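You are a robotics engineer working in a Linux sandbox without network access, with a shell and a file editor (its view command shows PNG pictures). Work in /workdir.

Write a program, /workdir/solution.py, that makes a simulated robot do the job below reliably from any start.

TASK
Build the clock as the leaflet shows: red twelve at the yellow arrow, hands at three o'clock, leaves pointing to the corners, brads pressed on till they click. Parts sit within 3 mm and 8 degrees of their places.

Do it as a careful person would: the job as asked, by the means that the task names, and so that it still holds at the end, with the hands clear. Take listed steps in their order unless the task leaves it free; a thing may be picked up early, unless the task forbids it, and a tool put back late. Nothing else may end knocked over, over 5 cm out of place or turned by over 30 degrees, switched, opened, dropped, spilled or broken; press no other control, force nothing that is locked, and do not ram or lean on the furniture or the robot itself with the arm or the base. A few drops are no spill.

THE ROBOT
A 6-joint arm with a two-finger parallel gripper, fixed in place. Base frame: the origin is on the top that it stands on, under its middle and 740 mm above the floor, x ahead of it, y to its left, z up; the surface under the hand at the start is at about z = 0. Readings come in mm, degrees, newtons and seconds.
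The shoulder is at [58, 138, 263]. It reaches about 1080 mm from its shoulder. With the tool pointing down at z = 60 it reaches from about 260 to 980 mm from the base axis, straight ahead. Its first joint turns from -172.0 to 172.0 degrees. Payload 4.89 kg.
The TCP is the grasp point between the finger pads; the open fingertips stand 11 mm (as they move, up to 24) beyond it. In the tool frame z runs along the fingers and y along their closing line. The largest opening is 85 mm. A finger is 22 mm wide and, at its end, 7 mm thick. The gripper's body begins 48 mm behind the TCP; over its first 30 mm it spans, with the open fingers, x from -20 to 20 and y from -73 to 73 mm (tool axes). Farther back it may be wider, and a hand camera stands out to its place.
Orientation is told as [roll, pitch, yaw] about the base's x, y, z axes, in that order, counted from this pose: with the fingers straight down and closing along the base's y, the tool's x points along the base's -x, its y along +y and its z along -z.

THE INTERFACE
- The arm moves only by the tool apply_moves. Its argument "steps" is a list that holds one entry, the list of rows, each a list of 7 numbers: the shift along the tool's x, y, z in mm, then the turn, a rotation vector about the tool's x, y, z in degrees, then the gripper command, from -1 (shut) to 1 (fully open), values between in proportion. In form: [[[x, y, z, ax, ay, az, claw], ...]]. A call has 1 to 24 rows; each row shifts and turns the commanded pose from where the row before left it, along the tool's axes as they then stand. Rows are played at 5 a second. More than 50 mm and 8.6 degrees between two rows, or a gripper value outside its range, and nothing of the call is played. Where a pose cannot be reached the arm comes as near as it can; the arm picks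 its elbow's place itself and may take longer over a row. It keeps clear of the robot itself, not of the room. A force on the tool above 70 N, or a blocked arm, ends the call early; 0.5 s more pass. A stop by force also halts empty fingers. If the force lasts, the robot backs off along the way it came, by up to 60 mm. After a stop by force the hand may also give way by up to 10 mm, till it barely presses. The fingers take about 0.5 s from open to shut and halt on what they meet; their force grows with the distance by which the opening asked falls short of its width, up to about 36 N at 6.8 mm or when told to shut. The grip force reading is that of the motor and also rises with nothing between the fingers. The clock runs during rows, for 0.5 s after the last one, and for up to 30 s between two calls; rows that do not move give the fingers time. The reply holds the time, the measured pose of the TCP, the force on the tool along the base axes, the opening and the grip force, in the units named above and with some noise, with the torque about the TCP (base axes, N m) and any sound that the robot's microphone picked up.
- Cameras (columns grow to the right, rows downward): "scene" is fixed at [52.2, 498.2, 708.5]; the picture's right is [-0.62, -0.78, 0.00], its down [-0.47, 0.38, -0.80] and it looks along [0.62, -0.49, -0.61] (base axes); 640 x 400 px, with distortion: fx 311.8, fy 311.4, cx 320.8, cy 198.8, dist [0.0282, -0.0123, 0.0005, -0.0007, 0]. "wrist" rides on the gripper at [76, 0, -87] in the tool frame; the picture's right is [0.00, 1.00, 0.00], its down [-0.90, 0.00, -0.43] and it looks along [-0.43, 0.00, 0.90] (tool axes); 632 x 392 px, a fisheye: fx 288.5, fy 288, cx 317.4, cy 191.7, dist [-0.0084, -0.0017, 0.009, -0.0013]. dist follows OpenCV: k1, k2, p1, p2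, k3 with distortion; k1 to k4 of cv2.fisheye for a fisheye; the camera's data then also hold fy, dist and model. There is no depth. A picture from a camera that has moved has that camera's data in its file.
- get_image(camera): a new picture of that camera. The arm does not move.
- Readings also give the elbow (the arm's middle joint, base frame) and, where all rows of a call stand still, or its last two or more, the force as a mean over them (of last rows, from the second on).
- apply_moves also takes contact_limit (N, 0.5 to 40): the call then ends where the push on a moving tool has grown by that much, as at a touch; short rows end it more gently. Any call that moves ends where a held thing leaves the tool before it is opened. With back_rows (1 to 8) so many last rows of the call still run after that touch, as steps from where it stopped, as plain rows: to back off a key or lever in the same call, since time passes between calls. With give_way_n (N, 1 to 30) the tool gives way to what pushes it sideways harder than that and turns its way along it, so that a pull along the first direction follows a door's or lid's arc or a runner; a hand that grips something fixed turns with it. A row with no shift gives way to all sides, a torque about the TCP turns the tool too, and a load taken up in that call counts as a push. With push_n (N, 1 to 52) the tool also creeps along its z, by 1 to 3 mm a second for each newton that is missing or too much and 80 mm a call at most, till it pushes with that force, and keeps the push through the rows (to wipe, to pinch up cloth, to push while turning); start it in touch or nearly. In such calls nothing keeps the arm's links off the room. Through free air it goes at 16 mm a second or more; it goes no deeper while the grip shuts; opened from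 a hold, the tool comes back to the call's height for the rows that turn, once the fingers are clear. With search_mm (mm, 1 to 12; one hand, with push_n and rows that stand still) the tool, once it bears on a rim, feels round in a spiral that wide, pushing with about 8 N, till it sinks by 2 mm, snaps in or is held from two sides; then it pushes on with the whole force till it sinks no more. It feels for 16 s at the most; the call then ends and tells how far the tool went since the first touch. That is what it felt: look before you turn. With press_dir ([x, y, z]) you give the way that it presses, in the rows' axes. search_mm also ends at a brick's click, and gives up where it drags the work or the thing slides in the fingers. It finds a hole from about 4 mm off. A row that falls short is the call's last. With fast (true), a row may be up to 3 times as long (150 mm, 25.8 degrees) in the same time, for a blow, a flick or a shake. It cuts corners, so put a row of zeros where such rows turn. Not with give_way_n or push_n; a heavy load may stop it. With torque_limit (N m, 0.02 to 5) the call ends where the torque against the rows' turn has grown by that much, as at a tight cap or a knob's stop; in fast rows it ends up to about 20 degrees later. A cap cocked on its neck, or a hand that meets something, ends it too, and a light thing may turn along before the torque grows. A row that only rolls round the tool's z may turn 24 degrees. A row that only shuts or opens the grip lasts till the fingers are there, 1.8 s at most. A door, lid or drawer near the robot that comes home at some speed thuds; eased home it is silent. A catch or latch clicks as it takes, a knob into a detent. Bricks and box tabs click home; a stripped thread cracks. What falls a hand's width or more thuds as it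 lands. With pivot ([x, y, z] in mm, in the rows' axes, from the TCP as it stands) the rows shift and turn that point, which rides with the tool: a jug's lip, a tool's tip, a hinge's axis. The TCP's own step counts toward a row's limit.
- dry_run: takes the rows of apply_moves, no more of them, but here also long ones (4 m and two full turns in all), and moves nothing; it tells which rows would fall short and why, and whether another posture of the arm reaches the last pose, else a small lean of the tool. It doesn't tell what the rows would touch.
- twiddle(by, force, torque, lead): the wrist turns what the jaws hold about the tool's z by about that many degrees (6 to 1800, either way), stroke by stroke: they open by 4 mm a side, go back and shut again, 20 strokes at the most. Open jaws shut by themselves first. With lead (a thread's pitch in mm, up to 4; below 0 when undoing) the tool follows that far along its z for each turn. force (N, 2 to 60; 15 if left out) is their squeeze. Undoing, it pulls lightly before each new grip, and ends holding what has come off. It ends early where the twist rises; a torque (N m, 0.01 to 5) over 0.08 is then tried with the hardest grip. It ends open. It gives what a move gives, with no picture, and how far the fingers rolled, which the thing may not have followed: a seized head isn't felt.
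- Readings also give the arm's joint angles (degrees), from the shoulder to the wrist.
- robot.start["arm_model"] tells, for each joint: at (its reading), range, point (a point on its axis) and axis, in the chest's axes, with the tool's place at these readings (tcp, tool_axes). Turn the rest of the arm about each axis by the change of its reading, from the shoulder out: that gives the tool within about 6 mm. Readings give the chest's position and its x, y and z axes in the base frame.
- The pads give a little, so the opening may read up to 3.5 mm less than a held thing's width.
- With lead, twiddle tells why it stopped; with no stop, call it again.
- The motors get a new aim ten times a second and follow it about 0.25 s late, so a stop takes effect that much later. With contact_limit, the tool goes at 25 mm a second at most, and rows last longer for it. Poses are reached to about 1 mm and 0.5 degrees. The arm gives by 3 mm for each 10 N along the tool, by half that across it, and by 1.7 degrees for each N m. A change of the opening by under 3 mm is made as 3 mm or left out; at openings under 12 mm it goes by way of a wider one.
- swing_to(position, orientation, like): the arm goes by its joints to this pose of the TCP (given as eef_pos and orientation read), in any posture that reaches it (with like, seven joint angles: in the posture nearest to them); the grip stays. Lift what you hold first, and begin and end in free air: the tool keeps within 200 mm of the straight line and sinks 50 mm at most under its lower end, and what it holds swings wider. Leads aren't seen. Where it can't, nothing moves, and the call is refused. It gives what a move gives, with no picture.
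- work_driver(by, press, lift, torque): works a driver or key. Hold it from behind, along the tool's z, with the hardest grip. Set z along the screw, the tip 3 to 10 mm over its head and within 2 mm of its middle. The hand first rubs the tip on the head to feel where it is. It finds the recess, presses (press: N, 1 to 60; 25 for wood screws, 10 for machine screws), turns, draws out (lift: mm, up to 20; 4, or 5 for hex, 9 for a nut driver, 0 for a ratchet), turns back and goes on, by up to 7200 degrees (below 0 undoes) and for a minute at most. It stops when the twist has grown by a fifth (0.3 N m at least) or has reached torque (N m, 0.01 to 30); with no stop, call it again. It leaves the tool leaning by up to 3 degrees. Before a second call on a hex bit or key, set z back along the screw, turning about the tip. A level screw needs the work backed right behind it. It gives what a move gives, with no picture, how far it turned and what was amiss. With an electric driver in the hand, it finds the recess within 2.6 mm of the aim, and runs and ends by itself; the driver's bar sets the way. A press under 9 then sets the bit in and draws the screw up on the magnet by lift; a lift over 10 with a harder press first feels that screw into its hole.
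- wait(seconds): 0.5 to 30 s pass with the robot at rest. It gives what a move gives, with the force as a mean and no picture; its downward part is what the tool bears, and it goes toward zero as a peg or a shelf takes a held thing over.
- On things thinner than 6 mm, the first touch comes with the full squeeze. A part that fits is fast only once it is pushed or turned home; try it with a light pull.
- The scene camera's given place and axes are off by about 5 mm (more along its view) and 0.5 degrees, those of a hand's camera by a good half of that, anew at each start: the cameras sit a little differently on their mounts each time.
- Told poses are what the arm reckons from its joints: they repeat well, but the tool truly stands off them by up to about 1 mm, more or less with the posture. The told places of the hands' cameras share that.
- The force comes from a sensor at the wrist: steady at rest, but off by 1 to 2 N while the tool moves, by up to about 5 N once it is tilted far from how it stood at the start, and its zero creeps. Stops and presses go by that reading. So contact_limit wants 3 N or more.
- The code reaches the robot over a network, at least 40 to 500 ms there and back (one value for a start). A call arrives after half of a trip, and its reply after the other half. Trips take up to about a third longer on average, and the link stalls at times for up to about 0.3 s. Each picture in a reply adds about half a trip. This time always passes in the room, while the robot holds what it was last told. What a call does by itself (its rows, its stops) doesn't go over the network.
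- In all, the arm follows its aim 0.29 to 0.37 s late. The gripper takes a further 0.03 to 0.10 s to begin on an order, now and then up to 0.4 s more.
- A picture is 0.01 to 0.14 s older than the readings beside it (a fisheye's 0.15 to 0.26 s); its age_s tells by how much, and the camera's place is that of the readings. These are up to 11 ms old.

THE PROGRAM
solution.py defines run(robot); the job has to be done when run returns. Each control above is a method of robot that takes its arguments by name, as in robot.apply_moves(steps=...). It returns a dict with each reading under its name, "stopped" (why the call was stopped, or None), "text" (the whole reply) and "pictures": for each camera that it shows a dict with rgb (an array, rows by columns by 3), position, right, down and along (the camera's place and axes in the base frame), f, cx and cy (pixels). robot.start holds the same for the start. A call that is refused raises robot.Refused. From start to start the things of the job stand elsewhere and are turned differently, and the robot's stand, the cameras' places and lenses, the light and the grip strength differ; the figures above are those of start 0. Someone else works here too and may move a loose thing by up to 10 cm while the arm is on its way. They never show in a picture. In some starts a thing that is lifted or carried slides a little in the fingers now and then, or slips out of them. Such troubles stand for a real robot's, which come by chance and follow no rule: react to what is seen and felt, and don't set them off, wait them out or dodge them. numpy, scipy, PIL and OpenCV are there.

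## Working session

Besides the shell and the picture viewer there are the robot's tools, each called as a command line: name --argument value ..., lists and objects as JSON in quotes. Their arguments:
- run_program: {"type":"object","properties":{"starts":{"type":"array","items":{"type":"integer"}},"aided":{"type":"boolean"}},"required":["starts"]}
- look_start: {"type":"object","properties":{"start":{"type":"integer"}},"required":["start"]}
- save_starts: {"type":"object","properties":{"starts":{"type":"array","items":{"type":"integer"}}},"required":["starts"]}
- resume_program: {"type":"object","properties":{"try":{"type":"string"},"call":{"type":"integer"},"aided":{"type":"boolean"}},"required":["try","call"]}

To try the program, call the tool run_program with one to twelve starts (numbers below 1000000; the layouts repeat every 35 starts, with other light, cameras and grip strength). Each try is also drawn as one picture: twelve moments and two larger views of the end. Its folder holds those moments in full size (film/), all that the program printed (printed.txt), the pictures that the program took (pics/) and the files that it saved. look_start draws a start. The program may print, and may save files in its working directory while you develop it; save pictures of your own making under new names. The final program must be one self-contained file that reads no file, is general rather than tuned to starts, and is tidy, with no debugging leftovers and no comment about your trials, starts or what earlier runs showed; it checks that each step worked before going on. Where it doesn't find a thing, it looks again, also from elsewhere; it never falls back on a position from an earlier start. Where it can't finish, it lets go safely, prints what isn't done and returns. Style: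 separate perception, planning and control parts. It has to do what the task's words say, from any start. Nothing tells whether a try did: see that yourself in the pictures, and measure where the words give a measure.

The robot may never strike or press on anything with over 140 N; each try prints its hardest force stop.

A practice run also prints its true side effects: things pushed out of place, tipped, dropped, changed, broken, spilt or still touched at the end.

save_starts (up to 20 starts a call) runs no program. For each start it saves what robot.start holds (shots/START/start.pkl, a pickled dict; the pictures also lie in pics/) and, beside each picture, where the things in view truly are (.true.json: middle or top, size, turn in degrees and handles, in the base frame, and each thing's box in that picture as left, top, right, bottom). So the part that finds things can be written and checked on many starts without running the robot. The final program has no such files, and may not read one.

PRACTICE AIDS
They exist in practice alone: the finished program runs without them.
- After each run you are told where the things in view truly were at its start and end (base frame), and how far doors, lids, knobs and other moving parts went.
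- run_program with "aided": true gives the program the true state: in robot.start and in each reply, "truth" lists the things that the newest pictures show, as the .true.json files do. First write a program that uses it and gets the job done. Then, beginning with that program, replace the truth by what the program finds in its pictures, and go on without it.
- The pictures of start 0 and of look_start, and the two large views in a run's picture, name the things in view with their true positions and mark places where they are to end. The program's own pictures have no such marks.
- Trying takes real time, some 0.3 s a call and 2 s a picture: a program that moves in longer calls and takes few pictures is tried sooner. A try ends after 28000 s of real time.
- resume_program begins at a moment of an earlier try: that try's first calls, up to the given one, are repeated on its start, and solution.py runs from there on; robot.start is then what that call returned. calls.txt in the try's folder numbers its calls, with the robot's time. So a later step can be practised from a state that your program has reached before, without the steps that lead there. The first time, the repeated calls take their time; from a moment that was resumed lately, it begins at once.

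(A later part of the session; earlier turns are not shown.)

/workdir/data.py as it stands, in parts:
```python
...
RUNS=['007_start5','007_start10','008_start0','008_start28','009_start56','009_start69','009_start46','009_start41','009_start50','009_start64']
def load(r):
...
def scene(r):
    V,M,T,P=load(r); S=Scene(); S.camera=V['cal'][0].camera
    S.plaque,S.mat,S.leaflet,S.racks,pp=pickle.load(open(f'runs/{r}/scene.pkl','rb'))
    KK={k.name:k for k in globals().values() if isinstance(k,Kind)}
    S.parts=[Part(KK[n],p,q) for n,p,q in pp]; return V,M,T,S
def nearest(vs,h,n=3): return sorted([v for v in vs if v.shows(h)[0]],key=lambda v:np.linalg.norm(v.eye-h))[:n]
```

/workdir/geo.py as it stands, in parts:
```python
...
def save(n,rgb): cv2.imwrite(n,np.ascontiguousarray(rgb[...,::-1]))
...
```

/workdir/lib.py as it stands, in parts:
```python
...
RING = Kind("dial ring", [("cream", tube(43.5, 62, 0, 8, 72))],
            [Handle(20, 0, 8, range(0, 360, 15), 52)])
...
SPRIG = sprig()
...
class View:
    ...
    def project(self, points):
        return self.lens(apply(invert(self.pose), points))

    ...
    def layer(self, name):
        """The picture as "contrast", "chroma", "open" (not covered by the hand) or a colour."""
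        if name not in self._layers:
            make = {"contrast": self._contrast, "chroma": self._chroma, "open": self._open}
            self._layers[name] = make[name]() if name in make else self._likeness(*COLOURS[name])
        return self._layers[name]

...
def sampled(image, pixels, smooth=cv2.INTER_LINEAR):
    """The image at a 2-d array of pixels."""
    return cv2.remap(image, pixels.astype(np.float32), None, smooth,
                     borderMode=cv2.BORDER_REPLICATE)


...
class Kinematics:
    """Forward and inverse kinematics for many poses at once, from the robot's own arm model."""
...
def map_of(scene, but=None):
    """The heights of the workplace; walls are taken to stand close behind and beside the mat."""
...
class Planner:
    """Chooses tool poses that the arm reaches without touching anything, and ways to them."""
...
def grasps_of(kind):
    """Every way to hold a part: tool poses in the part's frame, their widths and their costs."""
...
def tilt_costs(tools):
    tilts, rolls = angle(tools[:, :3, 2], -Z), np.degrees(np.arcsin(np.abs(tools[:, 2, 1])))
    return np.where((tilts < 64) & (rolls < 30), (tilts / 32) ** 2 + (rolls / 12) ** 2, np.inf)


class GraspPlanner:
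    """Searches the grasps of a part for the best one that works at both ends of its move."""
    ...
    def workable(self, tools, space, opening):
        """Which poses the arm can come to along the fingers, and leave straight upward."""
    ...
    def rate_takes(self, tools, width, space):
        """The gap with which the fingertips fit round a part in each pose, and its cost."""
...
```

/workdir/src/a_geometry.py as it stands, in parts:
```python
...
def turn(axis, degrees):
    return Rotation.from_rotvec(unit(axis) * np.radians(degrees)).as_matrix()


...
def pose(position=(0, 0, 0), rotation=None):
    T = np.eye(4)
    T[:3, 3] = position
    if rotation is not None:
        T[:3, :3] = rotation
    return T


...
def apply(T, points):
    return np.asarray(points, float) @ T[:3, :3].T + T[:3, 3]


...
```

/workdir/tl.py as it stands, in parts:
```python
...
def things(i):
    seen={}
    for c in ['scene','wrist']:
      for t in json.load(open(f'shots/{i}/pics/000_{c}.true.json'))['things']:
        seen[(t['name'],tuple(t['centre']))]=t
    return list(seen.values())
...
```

```bash
cd /workdir && cat src/h_space.py src/i_grasps.py src/k_arm.py
```

```text
# ======================================================================================
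# Planning: free space, routes and viewpoints.
# ======================================================================================

class HeightMap:
    """The workplace as a map of heights, to test tool poses against."""

    ORIGIN, SIZE = np.array([-400.0, -1000.0]), (2000, 1700)
    COARSE = 5
    TALL = 2000.0

    def __init__(self):
        self.heights = np.zeros(self.SIZE, np.float32)
        self._widened = {}

    def add(self, triangles):
        """Raises the map to the highest corner of each triangle."""
        corners = (triangles[..., :2] - self.ORIGIN).round().astype(np.int32)
        low = np.clip(corners.min(axis=(0, 1)), 0, None)
        high = np.maximum(corners.max(axis=(0, 1)) + 1, low)
        region = self.heights[low[1]:high[1], low[0]:high[0]]
        if region.size:
            layer, tops = np.zeros_like(region), triangles[..., 2].max(axis=1)
            for k in np.argsort(tops):
                cv2.fillConvexPoly(layer, corners[k] - low, float(tops[k]))
            np.maximum(region, layer, out=region)
        self._widened.clear()

    def at(self, points, margin=0):
        """The greatest height within the margin of each point."""
        cell = 1 if margin < 8 else self.COARSE
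        if margin not in self._widened:
            heights = self.heights
            if cell > 1:
                heights = cv2.dilate(heights, np.ones((cell, cell), np.uint8))
                heights = np.ascontiguousarray(heights[cell // 2::cell, cell // 2::cell])
            size = 2 * round(margin / cell) + 1
            self._widened[margin] = cv2.dilate(
                heights, cv2.getStructuringElement(cv2.MORPH_ELLIPSE, (size, size)))
        heights = self._widened[margin]
        index = ((points[..., :2] - self.ORIGIN + 0.5) / cell).astype(int)
        return heights[np.clip(index[..., 1], 0, heights.shape[0] - 1),
                       np.clip(index[..., 0], 0, heights.shape[1] - 1)]

    def clearance(self, tools, points, margin):
        """For each tool pose, how high the lowest of these points on the tool stays."""
        batches = (placed_by(batch, points) for batch in np.array_split(tools, len(tools) // 1000 + 1))
        return np.concatenate([(placed[..., 2] - self.at(placed, margin)).min(axis=1)
                               for placed in batches])


def pad_points(opening, gap=0.0):
    """Points on the fingertips, all the way from this opening to one that is a gap wider a side."""
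    half, tip = opening / 2, fingertip(opening)
    pads = both_sides((-11, half, tip - 38), (11, half + 7 + gap, tip))
    points = np.concatenate([box_points(*pad, 3.2) for pad in pads])
    return points[(np.abs(points[:, 0]) > 10.9) | (points[:, 2] > tip - 0.1)]


def hand_points(opening):
    return np.concatenate([box_points(*part, 16) for part in finger_links(opening) + HAND_BODY])


def placed_by(tools, points):
    return points @ tools[:, :3, :3].transpose(0, 2, 1) + tools[:, None, :3, 3]


def nearest_to_segment(points, start, end):
    """For each row, the least distance of its points from its segment."""
    along, points = (end - start)[:, None], points - start[:, None]
    share = np.clip(np.sum(points * along, axis=2) / np.sum(along * along, axis=2), 0, 1)
    return np.linalg.norm(points - share[..., None] * along, axis=2).min(axis=1)


def map_of(scene, but=None):
    """The heights of the workplace; walls are taken to stand close behind and beside the mat."""
    space = HeightMap()
    space.add(stand_triangles())
    if scene.mat is not None:
        x, y = MAT_HALF
        space.add(apply(scene.mat, sheet(rectangle(MAT_HALF))))
        for low, high in (((-2000, y + 230), (2000, 2000)), ((-2000, -y), (-x - 200, 2000))):
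            space.add(apply(scene.mat, box((*low, 0), (*high, HeightMap.TALL))))
        (width, length), lean = LEAFLET_HALF, np.radians(LEAFLET_LEAN)
        for up in np.arange(0, 2 * length, 8.0):
            space.add(apply(scene.leaflet, box(
                (-width - 2, up * np.sin(lean) - 2, 0),
                (width + 2, 2 * length * np.sin(lean) + 30, 6 + (up + 8) * np.cos(lean)))))
    if scene.plaque is not None:
        space.add(apply(scene.plaque, np.concatenate(PLAQUE_SOLID)))
    for T, half in zip(scene.racks, RACK_HALVES):
        space.add(apply(T, rack_solid(half)))
    for part in scene.parts:
        if part is not but:
            space.add(part.solid)
    return space


class Planner:
    """Chooses tool poses that the arm reaches without touching anything, and ways to them."""

    LINK_RADIUS = 62

    def __init__(self, kinematics):
        self.kinematics = kinematics

    def in_reach(self, tools, opening):
        """Which poses the arm takes without coming near itself; its joints and their places."""
        joints, good = self.kinematics.inverse(tools)
        _, points, axes = self.kinematics.forward(joints)
        hand = placed_by(tools, hand_points(opening))
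        wrist = np.stack([tools[:, :3, 3] - length * tools[:, :3, 2]
                          for length in (170, 205, 245, 280)] + [points[:, 4]], axis=1)
        elbow = points[:, 2] + 131 * axes[:, 1]
        for start, end in ((points[:, 0], points[:, 1]), (points[:, 1], elbow)):
            good &= (nearest_to_segment(hand, start, end) > 92)
            good &= (nearest_to_segment(wrist, start, end) > 142)
        near_plate = np.linalg.norm(np.maximum(np.abs(hand - STAND_PLATE.mean(axis=0))
                                               - np.ptp(STAND_PLATE, axis=0) / 2, 0), axis=2)
        return good & (near_plate.min(axis=1) > 16), joints, points

    def arm_clear(self, tools, space, opening):
        """Which poses are in reach with the hand's body and the arm's links clear; the joints."""
        good = space.clearance(tools, hand_points(opening), 10) > 4
        joints = np.tile(self.kinematics.home, (len(tools), 1))
        if good.any():
            reached, joints[good], points = self.in_reach(tools[good], opening)
            elbow, wrist = points[:, 2], points[:, 3]
            behind = [tools[good, :3, 3] - length * tools[good, :3, 2] for length in (190, 245)]
            links = np.stack([wrist + share * (elbow - wrist) for share in (0, 0.2, 0.4)]
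                             + [points[:, 4]] + behind, axis=1)
            room = links[..., 2] - space.at(links, self.LINK_RADIUS)
            good[good] = reached & (room.min(axis=1) > self.LINK_RADIUS)
        return good, joints

    def pose_clear(self, tools, space, opening, gap, load=np.zeros((0, 3))):
        """As arm_clear, with the fingertips and their load at least the gap above everything."""
        good, joints = self.arm_clear(tools, space, opening)
        return good & (space.clearance(tools, np.vstack([pad_points(opening), load]), 5) > gap), joints

    def sweep(self, start, goal):
        """Poses from start to goal, turning the way round that the last joint allows."""
        joints = self.kinematics.inverse(np.array([start, goal]))[0]
        swing = joints[1] - joints[0]
        spin = swing[0] - swing[-1]
        spin += wrap(yaw_of(goal) - yaw_of(start) - spin)
        lean = angle(start[:3, 2], goal[:3, 2])
        count = int(max(distance(start, goal) / 36, np.hypot(spin, lean) / 6.5)) + 1
        return np.array([tool_pose(start[:3, 3] + share * (goal[:3, 3] - start[:3, 3]),
                                   yaw_of(start) + share * spin,
                                   start[:3, 2] + share * (goal[:3, 2] - start[:3, 2]))
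                         for share in np.linspace(0, 1, count + 1)[1:]])

    def route(self, start, goal, space, opening, gap, load=np.zeros((0, 3))):
        """The lowest free way between two poses: straight, over the top, or by way of the middle."""
        def lifted(T, height):
            return shifted(T, max(0, height - T[2, 3]) * Z)

        def middle(T):
            base = self.kinematics.points[0] * (1, 1, 0)
            position = base + 400 * unit((T[:3, 3] - base) * (1, 1, 0)) + T[2, 3] * Z
            return tool_pose(position, yaw_of(T))

        ways = [[]]
        for heights in ((75, 95, 115, 140), (175, 215, 335)):
            ends = [(lifted(start, height), lifted(goal, height)) for height in heights]
            ways += [[up, down] for up, down in ends]
            for up, down in ends[1:]:
                ways += [[up, middle(up), down], [up, middle(down), down],
                         [up, middle(up), middle(down), down], [middle(up), middle(down)],
                         [middle(up), down], [up, middle(down)]]
        tips = np.vstack([pad_points(opening), load])
        least = min(gap, space.clearance(np.array([start, goal]), tips, 5).min() - 1)
        for stations in ways:
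            stations = [start] + stations + [goal]
            way = np.concatenate([self.sweep(a, b) for a, b in zip(stations, stations[1:])])
            fine = np.array([blend(a, b, share) for a, b in zip([start, *way], way)
                             for share in (0.25, 0.5, 0.75, 1)])
            aside = np.minimum(*(np.linalg.norm((fine - end)[:, :2, 3], axis=1) for end in (start, goal)))
            if (space.clearance(fine, tips, 5) < np.where(aside > 15, gap, least)).any():
                continue
            good, joints = self.arm_clear(way, space, opening)
            good |= [distance(T, start) + np.linalg.norm(turn_between(T, start)) < 12 for T in way]
            if good.all() and np.abs(np.diff(joints, axis=0))[1:].max(initial=0) < 40:
                return way
        return None

    def viewpoint(self, target, reach, space, opening, gap, now, wish=None, unlike=()):
        """A tool pose from which the hand camera sees the target from about that far.

        wish is the line of sight that is preferred; those in unlike are to be avoided."""
        candidates, costs, sights = [], [], []
        for yaw in np.arange(-180, 180, 15.0):
            forward, left = turn(Z, yaw) @ X, turn(Z, yaw) @ Y
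            for pitch, roll in ((0, 0), (12, 0), (25, 0), (40, 0), (-14, 0), (-28, 0), (-42, 0),
                                (0, 20), (0, -20), (-20, 20), (-20, -20), (20, 20), (20, -20)):
                direction = -Z + np.tan(np.radians(pitch)) * forward + np.tan(np.radians(roll)) * left
                T = tool_pose((0, 0, 0), yaw, direction)
                for slant, longer in ((28, 1), (10, 1), (22, 1.25), (0, 1.25), (10, 1.6)):
                    sight = T[:3, :3] @ turn(Y, -slant) @ Z
                    position = target - longer * reach * sight - T[:3, :3] @ CAMERA_PLACE
                    candidates.append(shifted(T, position))
                    sights.append(sight)
                    costs.append(np.hypot(pitch, roll) / 30 + 4 * (longer - 1) + (28 - slant) / 60)
        candidates, costs, sights = np.array(candidates), np.array(costs), np.array(sights)
        costs += np.abs(wrap(yaw_of(candidates) - yaw_of(now))) / 250
        costs += np.clip(angle(sights, -Z) - 45, 0, None) / 8
        if wish is not None:
            costs += angle(sights, wish) / 12
        for other in unlike:
            costs += np.clip(42 - angle(sights, other), 0, None) / 8
        for back in (25, 45, 70):
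            blocker = target - back * sights
            costs += 3 * (space.at(blocker) > blocker[:, 2] + 2)
        order = np.argsort(costs)
        for batch in np.array_split(order, 12):
            good = self.pose_clear(candidates[batch], space, opening, gap)[0]
            yield from candidates[batch[good]]
# ======================================================================================
# Planning: how to take a part so that it can be put where it belongs.
# ======================================================================================

def spins(degrees):
    return np.array([pose(rotation=turn(Z, a)) for a in degrees])


def surface_points(triangles, spacing=1.5):
    count = int(np.linalg.norm(triangles - np.roll(triangles, 1, axis=1), axis=2).max() / spacing) + 2
    a, b = np.triu_indices(count + 1)
    shares = np.stack([a, b - a, count - b], axis=1) / count
    points = (shares @ triangles).reshape(-1, 3)
    return points[np.unique((points / spacing).round(), axis=0, return_index=True)[1]]


@functools.lru_cache(None)
def grasps_of(kind):
    """Every way to hold a part: tool poses in the part's frame, their widths and their costs."""
    surface = surface_points(kind.solid)
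    poses, widths, costs = [], [], []
    for handle in kind.handles:
        tip, line = fingertip(handle.width), np.arange(handle.bottom + 0.25, handle.top, 0.5)
        centre = pose((0, handle.offset, line.mean()))
        sides = spins(handle.sides)
        if handle.offset:
            sides = np.concatenate([sides, sides @ centre @ spins([180]) @ invert(centre)])
        for pitch in np.arange(-180, 180, 6.0):
            level = centre @ pose(rotation=turn(Y, pitch) @ TOOL_DOWN)
            contact = apply(invert(level), line[:, None] * Z + handle.offset * Y)
            clear = {}
            for k, side in enumerate(sides[:1] if kind.is_round else sides):
                points = apply(invert(side @ level), surface)
                out = np.abs(points[:, 1]) - handle.width / 2
                clear[k] = points[(out > 0.7) & (out < 14)]
            for depth, aside in itertools.product(np.arange(-1.5, 12.1, 1.0), (0, -4, 4, -7.5, 7.5)):
                covered = 0.5 * np.sum((contact[:, 2] < depth - 0.3) & (np.abs(contact[:, 0] - aside) < 10))
                length = handle.top - handle.bottom
                if covered < min(3.9, 0.6 * length) or depth > length / 2 + 5:
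                    continue
                cost = (handle.awkward + abs(aside) / 4 + 0.5 * max(0, min(0.85 * length, 9) - covered)
                        + 0.15 * max(0, 4 - depth))
                free = [not np.any((np.abs(points[:, 0] - aside) < 11.8) & (points[:, 2] < depth + 1.2))
                        for points in clear.values()]
                chosen = sides[np.resize(free, len(sides))]
                poses.append(chosen @ level @ pose((aside, 0, depth - tip)))
                widths += [handle.width] * len(chosen)
                costs += [cost] * len(chosen)
    return np.concatenate(poses).astype(np.float32), np.array(widths), np.array(costs)


class Transfer:
    """A planned move of a part: the grasp in its frame, the jaws' width and the gap a side as they
    come, the part's pose at the goal, and how far above that the fingertips let it come."""

    def __init__(self, grasp, width, gap, goal, short):
        self.grasp, self.width, self.gap, self.goal, self.short = grasp, width, gap, goal, short


def turns_about(point, degrees):
    return pose(point) @ spins(degrees) @ pose(-point)


class Assembling:
    """The goal of putting a part into its seat."""

    def __init__(self, seat, plaque):
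        self.placed, self.kind = plaque @ seat.pose, seat.kind
        self.turns = turns_about(self.placed[:3, 3], range(0, 360, 15) if seat.any_turn else [0])
        self.most_short = seat.entry - min(0.45 * seat.entry, 7)

    def aim(self, grasps):
        """For each grasp, the part's pose at the goal and what the tool's tilt there costs."""
        goals = np.tile(self.placed, (len(grasps), 1, 1))
        if self.kind is BOBBIN:
            goals[grasps[:, 2, 2] > 0] = self.placed @ pose(2 * BOBBIN.middle, turn(X, 180))
        return goals, tilt_costs(goals @ grasps)


class Resting:
    """The goal of setting a part down on a free spot, as nearly upright as it can lie."""

    most_short = 7.0

    def __init__(self, kind, spot):
        self.kind, self.spot, self.turns = kind, spot, turns_about(spot, range(0, 360, 15))

    def aim(self, grasps):
        pitches = np.arange(-60, 61, 6.0)
        tools = np.array([turn(Y, pitch) @ TOOL_DOWN for pitch in pitches])
        rotations = tools @ grasps[:, None, :3, :3].transpose(0, 1, 3, 2)
        ups = rotations[..., 2, :]
        if self.kind is SPRIG:
            amiss = angle(ups, turn(X, self.kind.lying_tilt) @ Z)
        else:
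            tilts = angle(np.abs(ups) if self.kind is BOBBIN else ups, Z)
            amiss = np.abs(tilts - self.kind.lying_tilt)
        costs = (pitches / 40) ** 2 + np.minimum(amiss, 90) / 5 + amiss / 50
        goals = np.tile(np.eye(4), (len(grasps), 1, 1))
        goals[:, :3, :3] = rotations[np.arange(len(grasps)), costs.argmin(axis=1)]
        goals[:, :3, 3] = self.spot - goals[:, :3, :3] @ self.kind.middle
        goals[:, 2, 3] = self.spot[2] - np.min(goals[:, 2, :3] @ self.kind.corners.T, axis=1)
        return goals, costs.min(axis=1)


def tilt_costs(tools):
    tilts, rolls = angle(tools[:, :3, 2], -Z), np.degrees(np.arcsin(np.abs(tools[:, 2, 1])))
    return np.where((tilts < 64) & (rolls < 30), (tilts / 32) ** 2 + (rolls / 12) ** 2, np.inf)


class GraspPlanner:
    """Searches the grasps of a part for the best one that works at both ends of its move."""

    APPROACH = 32.0
    RELEASE_GAP = 3.5
    # Gap a side, room round and room under the fingertips, and the cost of making do with that.
    ROOMS = ((5.5, 3, 1.8, 0), (5.5, 2, 0.9, 0.5), (4, 1, 0.9, 1.3), (2.5, 1, 0.4, 2.5))

    def __init__(self, planner):
        self.planner = planner

    def workable(self, tools, space, opening):
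        """Which poses the arm can come to along the fingers, and leave straight upward."""
        good = np.ones(len(tools), bool)
        for back, up in ((0, 0), (self.APPROACH, 0), (0, 30)):
            if good.any():
                there = tools[good] @ pose(-back * Z)
                there[:, 2, 3] += up
                good[good] = self.planner.arm_clear(there, space, opening)[0]
        return good

    def rate_takes(self, tools, width, space):
        """The gap with which the fingertips fit round a part in each pose, and its cost."""
        gaps, costs = np.zeros(len(tools)), np.full(len(tools), np.inf)
        todo = np.flatnonzero(space.clearance(tools, pad_points(width, 2.5)[::7], 0) > 0)
        for gap, margin, above, cost in self.ROOMS:
            fits = space.clearance(tools[todo], pad_points(width, gap), margin) > above
            gaps[todo[fits]], costs[todo[fits]] = gap, cost
            todo = todo[~fits]
        return gaps, costs

    def shortfalls(self, tools, width, space):
        """How far above each pose the tool has to stay for its fingertips to open freely."""
        points = pad_points(width, self.RELEASE_GAP)
        tips = points[points[:, 2] > points[:, 2].max() - 8]
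        return np.maximum(0, 0.8 - space.clearance(tools, tips, 2))

    def transfers(self, part, goal, space, failed=()):
        """Yields the transfers that work, about the best first, shunning grasps like failed ones."""
        grasps, widths, costs = grasps_of(part.kind)
        costs = costs + tilt_costs(part.pose @ grasps)
        for tool in failed:
            costs = costs + 3 * (np.einsum("nij,ij->n", (part.pose @ grasps)[:, :3, :3], tool[:3, :3]) > 2.8)
        index = np.flatnonzero(np.isfinite(costs))
        goals, goal_costs = goal.aim(grasps[index])
        keep = np.isfinite(goal_costs)
        index, goals, costs = index[keep], goals[keep], (costs[index] + goal_costs)[keep]
        grasps, widths, gaps = grasps[index].astype(float), widths[index], np.zeros(len(index))
        for width in set(widths):
            gaps[widths == width], extra = self.rate_takes(part.pose @ grasps[widths == width],
                                                           width, space)
            costs[widths == width] += extra
        order = np.argsort(costs)[:np.isfinite(costs).sum()]
        for chunk in np.array_split(order, len(order) // 400 + 1):
            leaves = goal.turns @ (goals[chunk] @ grasps[chunk])[:, None]
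            shorts = np.zeros(leaves.shape[:2])
            for width in set(widths[chunk]):
                same = widths[chunk] == width
                shorts[same] = self.shortfalls(leaves[same].reshape(-1, 4, 4), width,
                                               space).reshape(same.sum(), -1)
            leaves[..., 2, 3] += shorts
            takes = part.pose @ grasps[chunk]
            totals = (costs[chunk] + self.twist_costs(takes))[:, None] + self.twist_costs(leaves)
            totals = np.where(shorts < goal.most_short, totals + 0.25 * shorts, np.inf)
            ranked = np.argsort(totals.min(axis=1))[:np.isfinite(totals.min(axis=1)).sum()]
            for batch in np.array_split(ranked, len(ranked) // 60 + 1):
                opening = np.max((widths + 2 * gaps)[chunk[batch]], initial=0)
                for k in batch[self.workable(takes[batch], space, opening)]:
                    n, options = chunk[k], np.argsort(totals[k])[:np.isfinite(totals[k]).sum()]
                    good = self.workable(leaves[k, options], space, widths[n] + 2 * self.RELEASE_GAP)
                    for option in options[good][:1]:
                        yield Transfer(grasps[n], widths[n], gaps[n], goal.turns[option] @ goals[n],
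                                       shorts[k, option])

    def twist_costs(self, tools):
        """A slight cost for turning the last joint far from the middle of its range."""
        outward = np.moveaxis(tools[..., :3, 3] - self.planner.kinematics.points[0], -1, 0)
        return (wrap(heading(outward) - yaw_of(tools)) / 200) ** 2
class Arm:
    """Plays lists of tool poses on the robot and keeps its latest readings."""

    ROWS_PER_CALL = 24
    STEP, TURN = 46.0, 8.2

    def __init__(self, robot):
        self.robot = robot
        self.reply = robot.start
        self.claw = float(np.clip(2 * robot.start["opening"] / WIDEST - 1, -1, 1))

    @property
    def tool(self):
        rotation = Rotation.from_euler("xyz", self.reply["orientation"], degrees=True)
        return pose(self.reply["eef_pos"], rotation.as_matrix() @ TOOL_DOWN)

    @property
    def opening(self):
        return self.reply["opening"]

    @property
    def force(self):
        return np.array(self.reply["force"])

    @property
    def stopped(self):
        return self.reply["stopped"]

    def rows(self, poses, step=STEP):
        """The rows that lead from the present pose through these, each within the limits."""
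        rows, last = [], self.tool
        for goal in poses:
            start = last
            count = int(max(distance(start, goal) / step,
                            np.linalg.norm(turn_between(start, goal)) / self.TURN)) + 1
            for k in range(1, count + 1):
                T = blend(start, goal, k / count)
                shift = last[:3, :3].T @ (T[:3, 3] - last[:3, 3])
                rows.append([*map(float, shift), *map(float, turn_between(last, T)), self.claw])
                last = T
        return rows

    def still(self, count):
        return [[0.0] * 6 + [self.claw]] * count

    def play(self, rows, **options):
        """Plays the rows; False if the robot stopped on the way."""
        for first in range(0, len(rows), self.ROWS_PER_CALL):
            self.reply = self.robot.apply_moves(steps=[rows[first:first + self.ROWS_PER_CALL]],
                                                **options)
            if self.stopped:
                return False
        return True

    def move(self, poses, step=STEP, rest=2, **options):
        return self.play(self.rows(poses, step) + self.still(rest), **options)

    def set_opening(self, opening):
        self.claw = float(np.clip(2 * opening / WIDEST - 1, -1, 1))
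        return self.play(self.still(4))
```

```bash
cd /workdir && cat data.py crop.py dev_collect.py t_survey.py t_plan.py tl.py; cat shots/2/*.true.json | head -c 3000; ls shots/2 shots/2/pics
```

```text
from lib import *
from crop import save,bright,grid,lab
import pickle,os,time
np.set_printoptions(suppress=True,linewidth=170,precision=2)
RUNS=['007_start5','007_start10','008_start0','008_start28','009_start56','009_start69','009_start46','009_start41','009_start50','009_start64']
def load(r):
    o,M,T,st=pickle.load(open(f'runs/{r}/shots.pkl','rb')); cam=Camera()
    V={}
    for x in o: V.setdefault(x[0],[]).append(View(cam,*x[1:]))
    f=f'runs/{r}/cal.pkl'
    if not os.path.exists(f):
        plq=[t for t in T if t['name'].startswith('clock')][0]
        P0=pose([*plq['centre'][:2],28],turn(Z,plq['yaw']))
        def place(x,v): return invert(v.told@nudged(np.eye(4),x[6:12]))@nudged(P0,x[:6])
        x,sc=align(PLAQUE,V['cal'],place,[5,5,5,.2,.2,2,4,4,4,.5,.5,.5],(5,4,2.5,1.5,1,.5,.3,.3))
        print(r,x.round(2),round(sc,2)); cam.seat=nudged(np.eye(4),x[6:12]); P=nudged(P0,x[:6])
        pts=apply(P,np.array([(a,b,-20) for a in np.linspace(-150,150,20) for b in (-115,115)]))
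        ch=np.median(np.concatenate([sampled(v.layer('chroma'),v.project(pts[v.shows(pts)])[None])[0] for v in V['cal']]),0)[:2]
        pickle.dump((cam.seat,ch,P),open(f,'wb'))
    cam.seat,cam.mat_chroma,P=pickle.load(open(f,'rb'))
    return V,M,T,P
def crop(v,P,w,n=300,draw=(),layer=None):
    P=np.array(P,float); e=v.eye; d=unit(P-e); ex=np.cross(d,Z); ex=unit(ex if np.linalg.norm(ex)>.05 else -v.pose[:3,0]); ey=np.cross(ex,d)
    a=(np.arange(n)+.5)/n*w-w/2; G=P+a[None,:,None]*ex-a[:,None,None]*ey
    src=v.rgb if layer is None else np.dstack([(255*v.layer(l)).astype(np.uint8) for l in (layer*3)[:3]])
    im=bright(cv2.remap(src,v.project(G).astype(np.float32),None,cv2.INTER_CUBIC)).copy()
    for sh,T in draw:
        sh=getattr(sh,'shape',sh) if not isinstance(sh,np.ndarray) else sh
        Q=apply(T,sh.points[sh.visible_edges(apply(invert(T),e))[0]]) if hasattr(sh,'points') else apply(T,sh)
        Q=e+(Q-e)*(((P-e)@d)/((Q-e)@d))[:,None]-P
        for q in Q: cv2.circle(im,(int((q@ex/w+.5)*n*8-4),int((-q@ey/w+.5)*n*8-4)),7,(255,0,255),-1,cv2.LINE_AA,3)
    return im
def kind_of(name):
    return {'cream':RING,'short':HOUR_HAND,'long':MINUTE_HAND,'gold':GOLD_GEAR,'teal':TEAL_GEAR,'orange':ORANGE_GEAR,'white':WHITE_GEAR,'wooden':BOBBIN,'red':RED_FLOWER,'yellow':YELLOW_FLOWER,'blue':BLUE_FLOWER,'green':SPRIG}.get(name.split()[0])
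def scene(r):
    V,M,T,P=load(r); S=Scene(); S.camera=V['cal'][0].camera
    S.plaque,S.mat,S.leaflet,S.racks,pp=pickle.load(open(f'runs/{r}/scene.pkl','rb'))
    KK={k.name:k for k in globals().values() if isinstance(k,Kind)}
    S.parts=[Part(KK[n],p,q) for n,p,q in pp]; return V,M,T,S
def nearest(vs,h,n=3): return sorted([v for v in vs if v.shows(h)[0]],key=lambda v:np.linalg.norm(v.eye-h))[:n]
from geo import *
def persp(c,P,w,n=400,img=None):
    """virtual pinhole view centred on P, w mm wide"""
    P=np.array(P,float); d=P-c.p; d/=np.linalg.norm(d)
    ex=np.cross(d,[0,0,1.]); 
    if np.linalg.norm(ex)<.1: ex=-c.R[0]
    ex/=np.linalg.norm(ex); ey=np.cross(ex,d)
    return c.ortho(P,ex,ey,w,w,w/n-1e-9,img)
def grid(ims,k):
    ims=list(ims)
    while len(ims)%k: ims.append(np.zeros_like(ims[0]))
    return np.vstack([np.hstack(ims[i:i+k]) for i in range(0,len(ims),k)])
def lab(im,t):
    im=np.ascontiguousarray(im); cv2.putText(im,str(t),(3,14),0,.5,(255,0,255),1,cv2.LINE_AA); return im
def bright(im,g=.7): return (255*(im/255.)**g).astype(np.uint8)
import pickle,time
def truth_of(r):
    T=r.get('truth') or []; return T['things'] if isinstance(T,dict) else T
def run(robot):
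    arm=Arm(robot); K=Kinematics(robot.start); P=Planner(K); out=[]
    T=truth_of(robot.start)
    ring=[t for t in T if t['name'].startswith('cream')][0]; plq=[t for t in T if t['name'].startswith('clock')][0]
    M=pose((0,0,0),turn(Z,ring['yaw']-40)); M[:3,3]=np.array([*ring['centre'][:2],0])-235*M[:3,0]-10*M[:3,1]
    S=HeightMap(); S.add(stand_triangles()); S.add(apply(M,box((-500,-200,0),(500,300,45))))
    S.add(apply(pose([*plq['centre'][:2],0],turn(Z,plq['yaw'])),box((-130,-95,0),(130,95,63))))
    for k in range(16): S.add(apply(M,box((-220,210+10*k,0),(220,380,17.3*(k+1)))))
    S.add(apply(M,box((-900,430,0),(900,900,2000))))
    def pic(name):
        r=robot.get_image(camera='wrist'); out.append((name,r['pictures']['wrist'],arm.tool,arm.opening))
    def go(G):
        w=P.route(arm.tool,G,S,85,25)
        if w is None: print('no route',G[:3,3].round()); return False
        if not arm.move(w): print('stopped',arm.stopped)
        e=distance(arm.tool,G)
        if e>4: print('off',G[:3,3].round(),round(e,1),turn_between(arm.tool,G).round(1),arm.reply['joint angles'])
        return True
    def view(name,target,reach,wish=None,unlike=()):
        for n,G in enumerate(P.viewpoint(np.array(target,float),reach,S,85,15,arm.tool,wish,unlike)):
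            if go(G): pic(name); return
            if n>3: break
        print('no view',name,target)
    arm.move([shifted(arm.tool,(335-arm.tool[2,3])*Z)])
    for az in (30,-10,-50):
        go(tool_pose(K.points[0]*(1,1,0)+turn(Z,az)@X*420+335*Z,az)); pic('over')
    pl=np.array([*plq['centre'][:2],28.]); az=heading(pl)
    for yaw,z,tilt in ((-120,115,0),(-90,150,25),(-40,150,0),(0,150,30),(40,115,0),(90,150,25),(120,115,0)):
        d=turn(Z,az+yaw)@turn(Y,-tilt)@-Z
        if go(tool_pose(pl-d*(z-28),az+yaw,d)): pic('cal')
    for y,xs in ((-70,(300,120,-120,-330)),(70,(-420,-270,-120,120,270,420)),(215,(420,290,150,0,-150,-290,-420))):
        for x in xs: view('survey',apply(M,(x,y,10)),235,-Z+.15*M[:3,1])
    for i,t in enumerate(T):
        if t['tilt']>5 or t['name'].startswith(('wooden','white','cream')):
            c=np.array(t['centre']); view('c%d'%i,c,135)
            if out[-1][0]=='c%d'%i: view('c%d'%i,c,135,None,[c-np.array(out[-1][1]['position'])])
    pickle.dump((out,M,T,robot.start),open('shots.pkl','wb'))
from data import *
import sys
KINDS=[(RING,1),(ORANGE_GEAR,1),(GOLD_GEAR,1),(TEAL_GEAR,1),(BLUE_FLOWER,1),(RED_FLOWER,2),(YELLOW_FLOWER,1),(SPRIG,2),(WHITE_GEAR,1),(MINUTE_HAND,1),(HOUR_HAND,1),(BOBBIN,2),(BRAD,5)]
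for r in [RUNS[int(a)] for a in sys.argv[1:]]:
    V,M,T,P=load(r); t0=time.time(); S=Scene(); cam=V['cal'][0].camera; S.camera=cam; seat=cam.seat; ch=cam.mat_chroma
    cam.seat=np.eye(4); ov=V.get('over',V['survey'])
    print(r,S.find_plaque(ov),S.find_mat(ov),cam.mat_chroma-ch,S.calibrate(V['cal']),(cam.seat-seat)[:3,3]); S.find_racks(V['survey']+V['cal'])
    m=invert(S.mat); print('  racks',[(m@k)[:2,3] for k in S.racks],'leaflet',(m@S.leaflet)[:3,3],round(heading((m@S.leaflet)[:3,0]),1),'%.0f s'%(time.time()-t0))
    S.find_parts(dict(KINDS),V['survey'])
    for k,n in KINDS:
        tr=[t for t in T if kind_of(t['name']) is k]
        def tag(p):
            return ('%.2f'%p.quality)+('+' if p in S.parts else '')+''.join('*%d(%d/%d)'%(np.linalg.norm(p.middle-t['centre']),p.tilt,t['tilt']) for t in tr if np.linalg.norm((p.middle-t['centre'])[:2])<20)+('(%d)'%p.tilt if k is BRAD and p in S.parts else '')
        print('  ',k.name[:6],' '.join(tag(p) for p in S.log[k][:n+1]),end=' |')
    print('%.0f s'%(time.time()-t0)); pickle.dump((S.plaque,S.mat,S.leaflet,S.racks,[(p.kind.name,p.pose,p.quality) for p in S.parts]),open(f'runs/{r}/scene.pkl','wb'))
from data import *
import sys
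st=pickle.load(open('shots/0/start.pkl','rb')); K=Kinematics(st); P=Planner(K); G=GraspPlanner(P)
def desc(part,t):
    tk=part.pose@t.grasp; lv=t.goal@t.grasp
    return 'w%d gap%.1f tilt %d->%d short %.1f tipz %.1f'%(t.width,t.gap,angle(tk[:3,2],-Z),angle(lv[:3,2],-Z),t.short,apply(t.grasp,(0,0,fingertip(t.width)))[2])
for r in [RUNS[int(a)] for a in sys.argv[1:]]:
    V,M,T,S=scene(r); print(r)
    for seat in SEATS:
        c=[p for p in S.parts if p.kind is seat.kind and p.seat is None]
        if not c: print('  no',seat.name); continue
        p=c[0]; t0=time.time()
        if p.kind is BRAD: p.pose=pose((*p.middle[:2],8))
        sp=map_of(S,p); t=next(G.transfers(p,Assembling(seat,S.plaque),sp),None); how=''
        if t is None:
            t=next(G.transfers(p,Resting(p.kind,apply(S.mat,(-300,-100,0))),sp),None); how='REST %s'%(t and round(angle(t.goal[:3,2],Z)))
        t1=time.time()
        if t:
            load=apply(invert(t.grasp),p.kind.corners); a=shifted(p.pose@t.grasp,25*Z); b=shifted(t.goal@t.grasp,(seat.entry+8)*Z)
            w=P.route(a,b,sp,t.width,10,load); w0=P.route(K.tool,p.pose@t.grasp@pose(-32*Z),map_of(S),t.width+11,10)
        print('  ',seat.name[:14].ljust(14),'%3d'%p.tilt,t and desc(p,t),how,w0 is not None,None if w is None else (len(w),round(w[:,2,3].max())),'%.1f %.1f'%(t1-t0,time.time()-t1))
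        p.pose=S.plaque@seat.pose; p.seat=seat
import json,pickle,numpy as np
def things(i):
    seen={}
    for c in ['scene','wrist']:
      for t in json.load(open(f'shots/{i}/pics/000_{c}.true.json'))['things']:
        seen[(t['name'],tuple(t['centre']))]=t
    return list(seen.values())
if __name__=='__main__':
  for i in range(40):
    T=things(i)
    s=pickle.load(open(f'shots/{i}/start.pkl','rb'))
    p=[t for t in T if t['name']=='clock plaque'][0]
    a=np.radians(p['yaw']+45*0); 
    print(i,len(T),'plq',p['centre'],p['yaw'],'eef',s['eef_pos'],s['orientation'],'chest',s['chest position'],'cam',s['pictures']['scene']['position'], s['pictures']['wrist']['f'])
    print('     ',[(t['name'].split()[0]+t['name'].split()[-1][:2],t['tilt'],t['foot_top_z'][0]) for t in T if t['tilt']>2])
shots/2:
pics
start.pkl

shots/2/pics:
000_scene.json
000_scene.png
000_scene.true.json
000_wrist.json
000_wrist.png
000_wrist.true.jsoncat: 'shots/2/*.true.json': No such file or directory
```

View /workdir/start0/pics/000_scene.png

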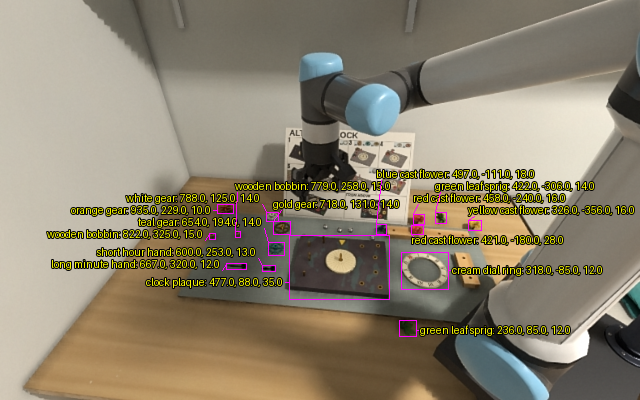

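```bash
cd /workdir && python3 -c "
from tl import *
for t in things(2): print(t)
import pickle
s=pickle.load(open('shots/2/start.pkl','rb')); print([k for k in s]); print(s['text'][:600])
"; ls v | tail -50; cat runs/011_start5/calls.txt | head -20; ls runs/011_start5
```

```text
{'name': 'clock plaque', 'centre': [442.0, 53.0, 35.0], 'size': [260.0, 190.0, 54.0], 'yaw': -135.0, 'tilt': 0, 'foot_top_z': [8.0, 63.0], 'box': [361, -40, 551, 182]}
{'name': 'cream dial ring', 'centre': [283.0, -120.0, 12.0], 'size': [124.0, 124.0, 8.0], 'yaw': -95.0, 'tilt': 0, 'foot_top_z': [8.0, 16.0], 'box': [314, -75, 412, 9]}
{'name': 'short hour hand', 'centre': [565.0, 218.0, 13.0], 'size': [14.0, 41.0, 9.0], 'yaw': -45.0, 'tilt': 0, 'foot_top_z': [8.0, 17.0], 'box': [525, 150, 535, 167]}
{'name': 'long minute hand', 'centre': [632.0, 285.0, 12.0], 'size': [14.0, 60.0, 9.0], 'yaw': -45.0, 'tilt': 0, 'foot_top_z': [8.0, 17.0], 'box': [539, 181, 549, 201]}
{'name': 'gold gear', 'centre': [682.0, 95.0, 14.0], 'size': [55.0, 55.0, 12.0], 'yaw': -135.0, 'tilt': 0, 'foot_top_z': [8.0, 20.0], 'box': [452, 203, 480, 231]}
{'name': 'teal gear', 'centre': [619.0, 159.0, 14.0], 'size': [47.0, 47.0, 12.0], 'yaw': -135.0, 'tilt': 0, 'foot_top_z': [8.0, 20.0], 'box': [491, 172, 512, 198]}
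{'name': 'orange gear', 'centre': [801.0, 92.0, 10.0], 'size': [57.0, 57.0, 12.0], 'yaw': 66.0, 'tilt': 9, 'foot_top_z': [-1.0, 22.0], 'box': [447, 254, 464, 274]}
{'name': 'wooden bobbin', 'centre': [725.0, 176.0, 15.0], 'size': [16.0, 16.0, 13.0], 'yaw': -49.0, 'tilt': 0, 'foot_top_z': [8.0, 21.0], 'box': [490, 230, 500, 241]}
{'name': 'white gear', 'centre': [822.0, 240.0, 14.0], 'size': [39.0, 39.0, 12.0], 'yaw': -67.0, 'tilt': 0, 'foot_top_z': [8.0, 20.0], 'box': [495, 261, 511, 276]}
{'name': 'wooden bobbin', 'centre': [740.0, 231.0, 15.0], 'size': [16.0, 16.0, 13.0], 'yaw': 14.0, 'tilt': 0, 'foot_top_z': [8.0, 21.0], 'box': [508, 235, 518, 246]}
{'name': 'red cast flower', 'centre': [385.0, -216.0, 28.0], 'size': [35.0, 35.0, 32.0], 'yaw': -135.0, 'tilt': 0, 'foot_top_z': [12.0, 44.0], 'box': [272, 13, 303, 42]}
{'name': 'yellow cast flower', 'centre': [323.0, -377.0, 16.0], 'size': [35.0, 35.0, 32.0], 'yaw': 35.0, 'tilt': 0, 'foot_top_z': [0.0, 32.0], 'box': [163, -15, 194, 15]}
{'name': 'red cast flower', 'centre': [354.0, -309.0, 24.0], 'size': [35.0, 35.0, 32.0], 'yaw': 159.0, 'tilt': 0, 'foot_top_z': [8.0, 40.0], 'box': [204, -3, 235, 27]}
{'name': 'blue cast flower', 'centre': [435.0, -166.0, 28.0], 'size': [35.0, 35.0, 32.0], 'yaw': -135.0, 'tilt': 0, 'foot_top_z': [12.0, 44.0], 'box': [311, 49, 341, 78]}
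{'name': 'green leaf sprig', 'centre': [173.0, -193.0, 26.0], 'size': [34.0, 44.0, 28.0], 'yaw': 135.0, 'tilt': 0, 'foot_top_z': [12.0, 40.0], 'box': [292, -115, 319, -94]}
{'name': 'green leaf sprig', 'centre': [223.0, -243.0, 26.0], 'size': [34.0, 44.0, 28.0], 'yaw': 135.0, 'tilt': 0, 'foot_top_z': [12.0, 40.0], 'box': [253, -88, 284, -63]}
['stopped', 'text', 'time_s', 'eef_pos', 'orientation', 'force', 'ft_torque', 'opening', 'finger_force', 'joint angles', 'elbow', 'chest position', 'chest axes', 'pictures', 'arm_model']
time_s: 0.0
eef_pos: [515.0, -177.8, 333.9]
orientation: [0.0, 0.0, 0.0]
force: [0.0, 0.0, 0.0]
ft_torque: [0.0, 0.0, 0.0]
opening: 85.2
finger_force: 0.1
joint angles: [-37.2, -0.8, 0.0, 107.4, 106.6, 90.0, -37.2]
elbow: [59.0, 8.9, 688.2]
chest position: [-0.1, 0.1, 263.0]
chest axes: [[1.0, -0.0002, 0.0], [0.0002, 1.0, 0.0], [0.0, 0.0, 1.0]]
a.png
b.png
c.png
o1.txt
o2.txt
s0.png
s1.png
s12.png
s16.png
s4.png
s8.png
1 1.4 s apply_moves
2 4.4 s apply_moves
3 4.8 s dry_run
4 5.3 s dry_run
5 5.7 s dry_run
6 6.1 s dry_run
7 6.5 s dry_run
8 7.0 s dry_run
9 7.5 s dry_run
10 7.9 s dry_run
11 8.3 s dry_run
12 8.7 s dry_run
13 9.1 s dry_run
14 9.5 s dry_run
15 9.9 s dry_run
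16 10.3 s dry_run
17 10.7 s dry_run
18 11.1 s dry_run
19 11.5 s dry_run
20 11.9 s dry_run
calls.txt
dry.pkl
film
film.png
pics
printed.txt
solution.py
```

```bash
cd /workdir && python3 tl.py | grep '^  ' | cat -n | cut -c1-200
```

```text
     1	      [('orangege', 9, -1.0), ('bluefl', 55, -8.0), ('greensp', 172, -4.0), ('greensp', 90, -11.0)]
     2	      [('orangege', 12, 0.0), ('whitege', 14, -1.0), ('greensp', 90, -11.0)]
     3	      [('orangege', 9, -1.0)]
     4	      []
     5	      [('whitege', 14, -2.0), ('greensp', 67, -8.0)]
     6	      [('woodenbo', 90, -3.0), ('redfl', 180, 0.0), ('greensp', 90, -4.0)]
     7	      []
     8	      [('greensp', 90, -11.0)]
     9	      [('greensp', 90, -4.0)]
    10	      [('orangege', 11, -2.0), ('redfl', 180, 0.0), ('greensp', 90, -11.0)]
    11	      [('orangege', 13, -2.0), ('redfl', 65, -13.0), ('yellowfl', 180, 0.0), ('greensp', 90, -11.0)]
    12	      [('whitege', 14, 0.0), ('redfl', 55, -16.0), ('yellowfl', 55, -19.0)]
    13	      [('greensp', 90, -11.0)]
    14	      [('yellowfl', 38, -12.0), ('greensp', 172, -4.0)]
    15	      [('orangege', 10, -2.0), ('bluefl', 55, -8.0), ('greensp', 90, -4.0)]
    16	      [('redfl', 180, 0.0), ('redfl', 73, -11.0), ('greensp', 90, -11.0)]
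    17	      [('greensp', 90, -10.0)]
    18	      [('greensp', 24, -15.0)]
    19	      [('greensp', 172, -4.0)]
    20	      [('orangege', 14, -3.0), ('bluefl', 54, -5.0)]
    21	      [('whitege', 16, -1.0), ('greensp', 67, -7.0)]
    22	      [('whitege', 15, -2.0), ('redfl', 180, 0.0), ('greensp', 85, -4.0)]
    23	      [('whitege', 23, -3.0), ('redfl', 54, -9.0), ('greensp', 90, -10.0)]
    24	      [('orangege', 9, -2.0), ('greensp', 90, -2.0)]
    25	      [('orangege', 9, -2.0), ('greensp', 4, 5.0)]
    26	      []
    27	      [('orangege', 12, -3.0), ('greensp', 90, -11.0)]
    28	      [('greensp', 90, -11.0)]
    29	      [('yellowfl', 180, 0.0), ('bluefl', 54, -10.0), ('greensp', 40, -13.0)]
    30	      [('woodenbo', 90, -3.0), ('redfl', 180, 0.0), ('greensp', 38, -15.0)]
    31	      [('greensp', 172, -5.0)]
    32	      [('redfl', 180, 0.0), ('greensp', 4, 5.0)]
    33	      [('woodenbo', 90, -3.0)]
    34	      []
    35	      [('whitege', 14, -2.0), ('redfl', 66, -13.0), ('greensp', 90, -11.0)]
    36	      [('orangege', 9, -1.0), ('bluefl', 55, -8.0), ('greensp', 172, -4.0), ('greensp', 90, -11.0)]
    37	      [('orangege', 12, 0.0), ('whitege', 14, -1.0), ('greensp', 90, -11.0)]
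    38	      [('orangege', 9, -1.0)]
    39	      []
    40	      [('whitege', 14, -2.0), ('greensp', 67, -8.0)]
```

```bash
cd /workdir && df -h . | tail -1; ls runs/008_start0/pics | head -5; cat runs/008_start0/pics/$(ls runs/008_start0/pics | grep json | sed -n 5p) | head -c 700; echo
cat > t.py <<'E'
from data import *
ims=[]
for r in RUNS[:6]:
    V,M,T,S=scene(r)
    p=[p for p in S.parts if p.kind is RING][0]; t=[t for t in T if t['name'].startswith('cream')][0]
    v=nearest(V['survey'],p.middle)[0]
    a=np.radians(np.arange(0,360,1.)); rr=np.arange(42,64,.5)
    P=np.dstack([rr[:,None]*np.cos(a),rr[:,None]*np.sin(a),np.full((len(rr),360),8.)])
    W=apply(pose(p.pose[:3,3],turn(Z,t['yaw'])),P)
    im=sampled(v.rgb,v.project(W),cv2.INTER_CUBIC); ims.append(cv2.resize(im,None,fx=3,fy=2))
    red=sampled(v.layer('chroma'),v.project(W))[8:-8,:,0].mean(0); red-=np.median(red); red=ndimage.gaussian_filter1d(red,4,mode='wrap')
    print(r,red.argmax(),red.max().round(3),np.sort(red)[-45].round(3))
save(np.vstack(ims),'v/a.png')
E
OMP_NUM_THREADS=1 python3 t.py; grep -n "def save" -A3 geo.py
```

```text
/dev/vda        252G  2.1G   80G   3% /
000_scene.json
000_scene.png
000_wrist.json
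000_wrist.png
004_wrist.json
{"position": [401.5, 73.8, 202.4], "right": [-0.1837, 0.983, -0.003], "down": [0.8861, 0.167, 0.4323], "along": [0.4255, 0.0768, -0.9017], "f": 288.5, "cx": 317.4, "cy": 191.7, "fy": 288.0, "dist": [-0.0084, -0.0017, 0.009, -0.0013], "model": "fisheye", "age_s": 0.222}
007_start5 91 0.297 0.009
007_start10 90 0.305 0.005
008_start0 89 0.317 0.013
47:def save(n,rgb): cv2.imwrite(n,np.ascontiguousarray(rgb[...,::-1]))
48-def tri(rays):
49-    A=np.zeros((3,3));b=np.zeros(3)
50-    for p,d in rays:Traceback (most recent call last):
  File "/workdir/t.py", line 4, in <module>
    V,M,T,S=scene(r)
            ~~~~~^^^
  File "/workdir/data.py", line 37, in scene
    S.plaque,S.mat,S.leaflet,S.racks,pp=pickle.load(open(f'runs/{r}/scene.pkl','rb'))
                                                    ~~~~^^^^^^^^^^^^^^^^^^^^^^^^^^^^
FileNotFoundError: [Errno 2] No such file or directory: 'runs/008_start28/scene.pkl'
```

View /workdir/v/a.png

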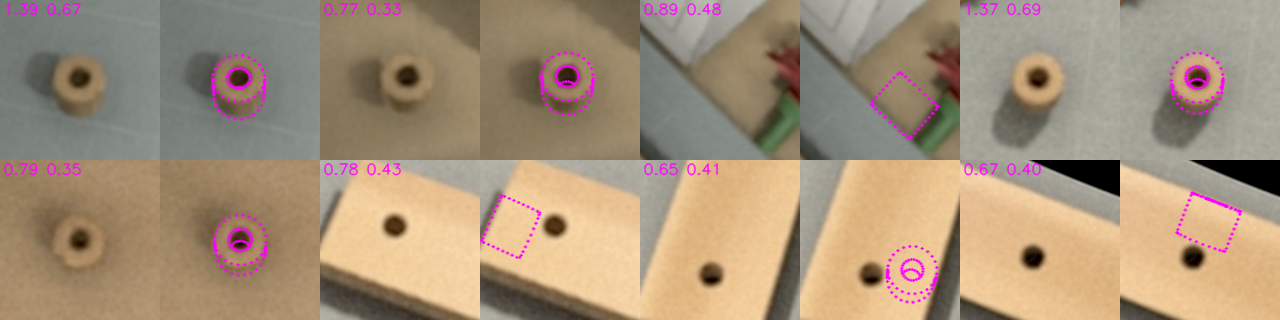

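```bash
cd /workdir && cat > t.py <<'E'
from data import *
g,w,c=grasps_of(SPRIG); print(len(g),[(x,(w==x).sum()) for x in set(w)])
st=pickle.load(open('shots/0/start.pkl','rb')); K=Kinematics(st); P=Planner(K); G=GraspPlanner(P)
for r in RUNS[:3]:
    V,M,T,S=scene(r)
    for p in S.parts:
        if p.kind is SPRIG:
            sp=map_of(S,p); tools=p.pose@g; tc=tilt_costs(tools); ok=np.isfinite(tc)
            print(r,p.pose[:3,3],round(p.tilt),'tilt ok',ok.sum(),end=' ')
            for x in set(w):
                i=np.flatnonzero(ok&(w==x)); gaps,ex=G.rate_takes(tools[i].astype(float),x,sp); j=i[np.isfinite(ex)]
                k=j[np.argsort((c+tc)[j])][::max(1,len(j)//300)]
                print(x,len(i),'fit',len(j),'work',G.workable(tools[k].astype(float),sp,x+8).sum(),'/',len(k),end=' | ')
            print()
E
OMP_NUM_THREADS=1 python3 t.py
```

```text
13676 [(np.int64(16), np.int64(7716)), (np.int64(44), np.int64(5960))]
007_start10 [  98.62 -260.07   25.59] 0 tilt ok 4308 16 2216 fit 802 work 0 / 401 | 44 2092 fit 784 work 15 / 392 | 
007_start10 [  99.84 -519.64    8.7 ] 87 tilt ok 1980 16 0 fit 0 work 0 / 0 | 44 1980 fit 2 work 0 / 2 | 
```

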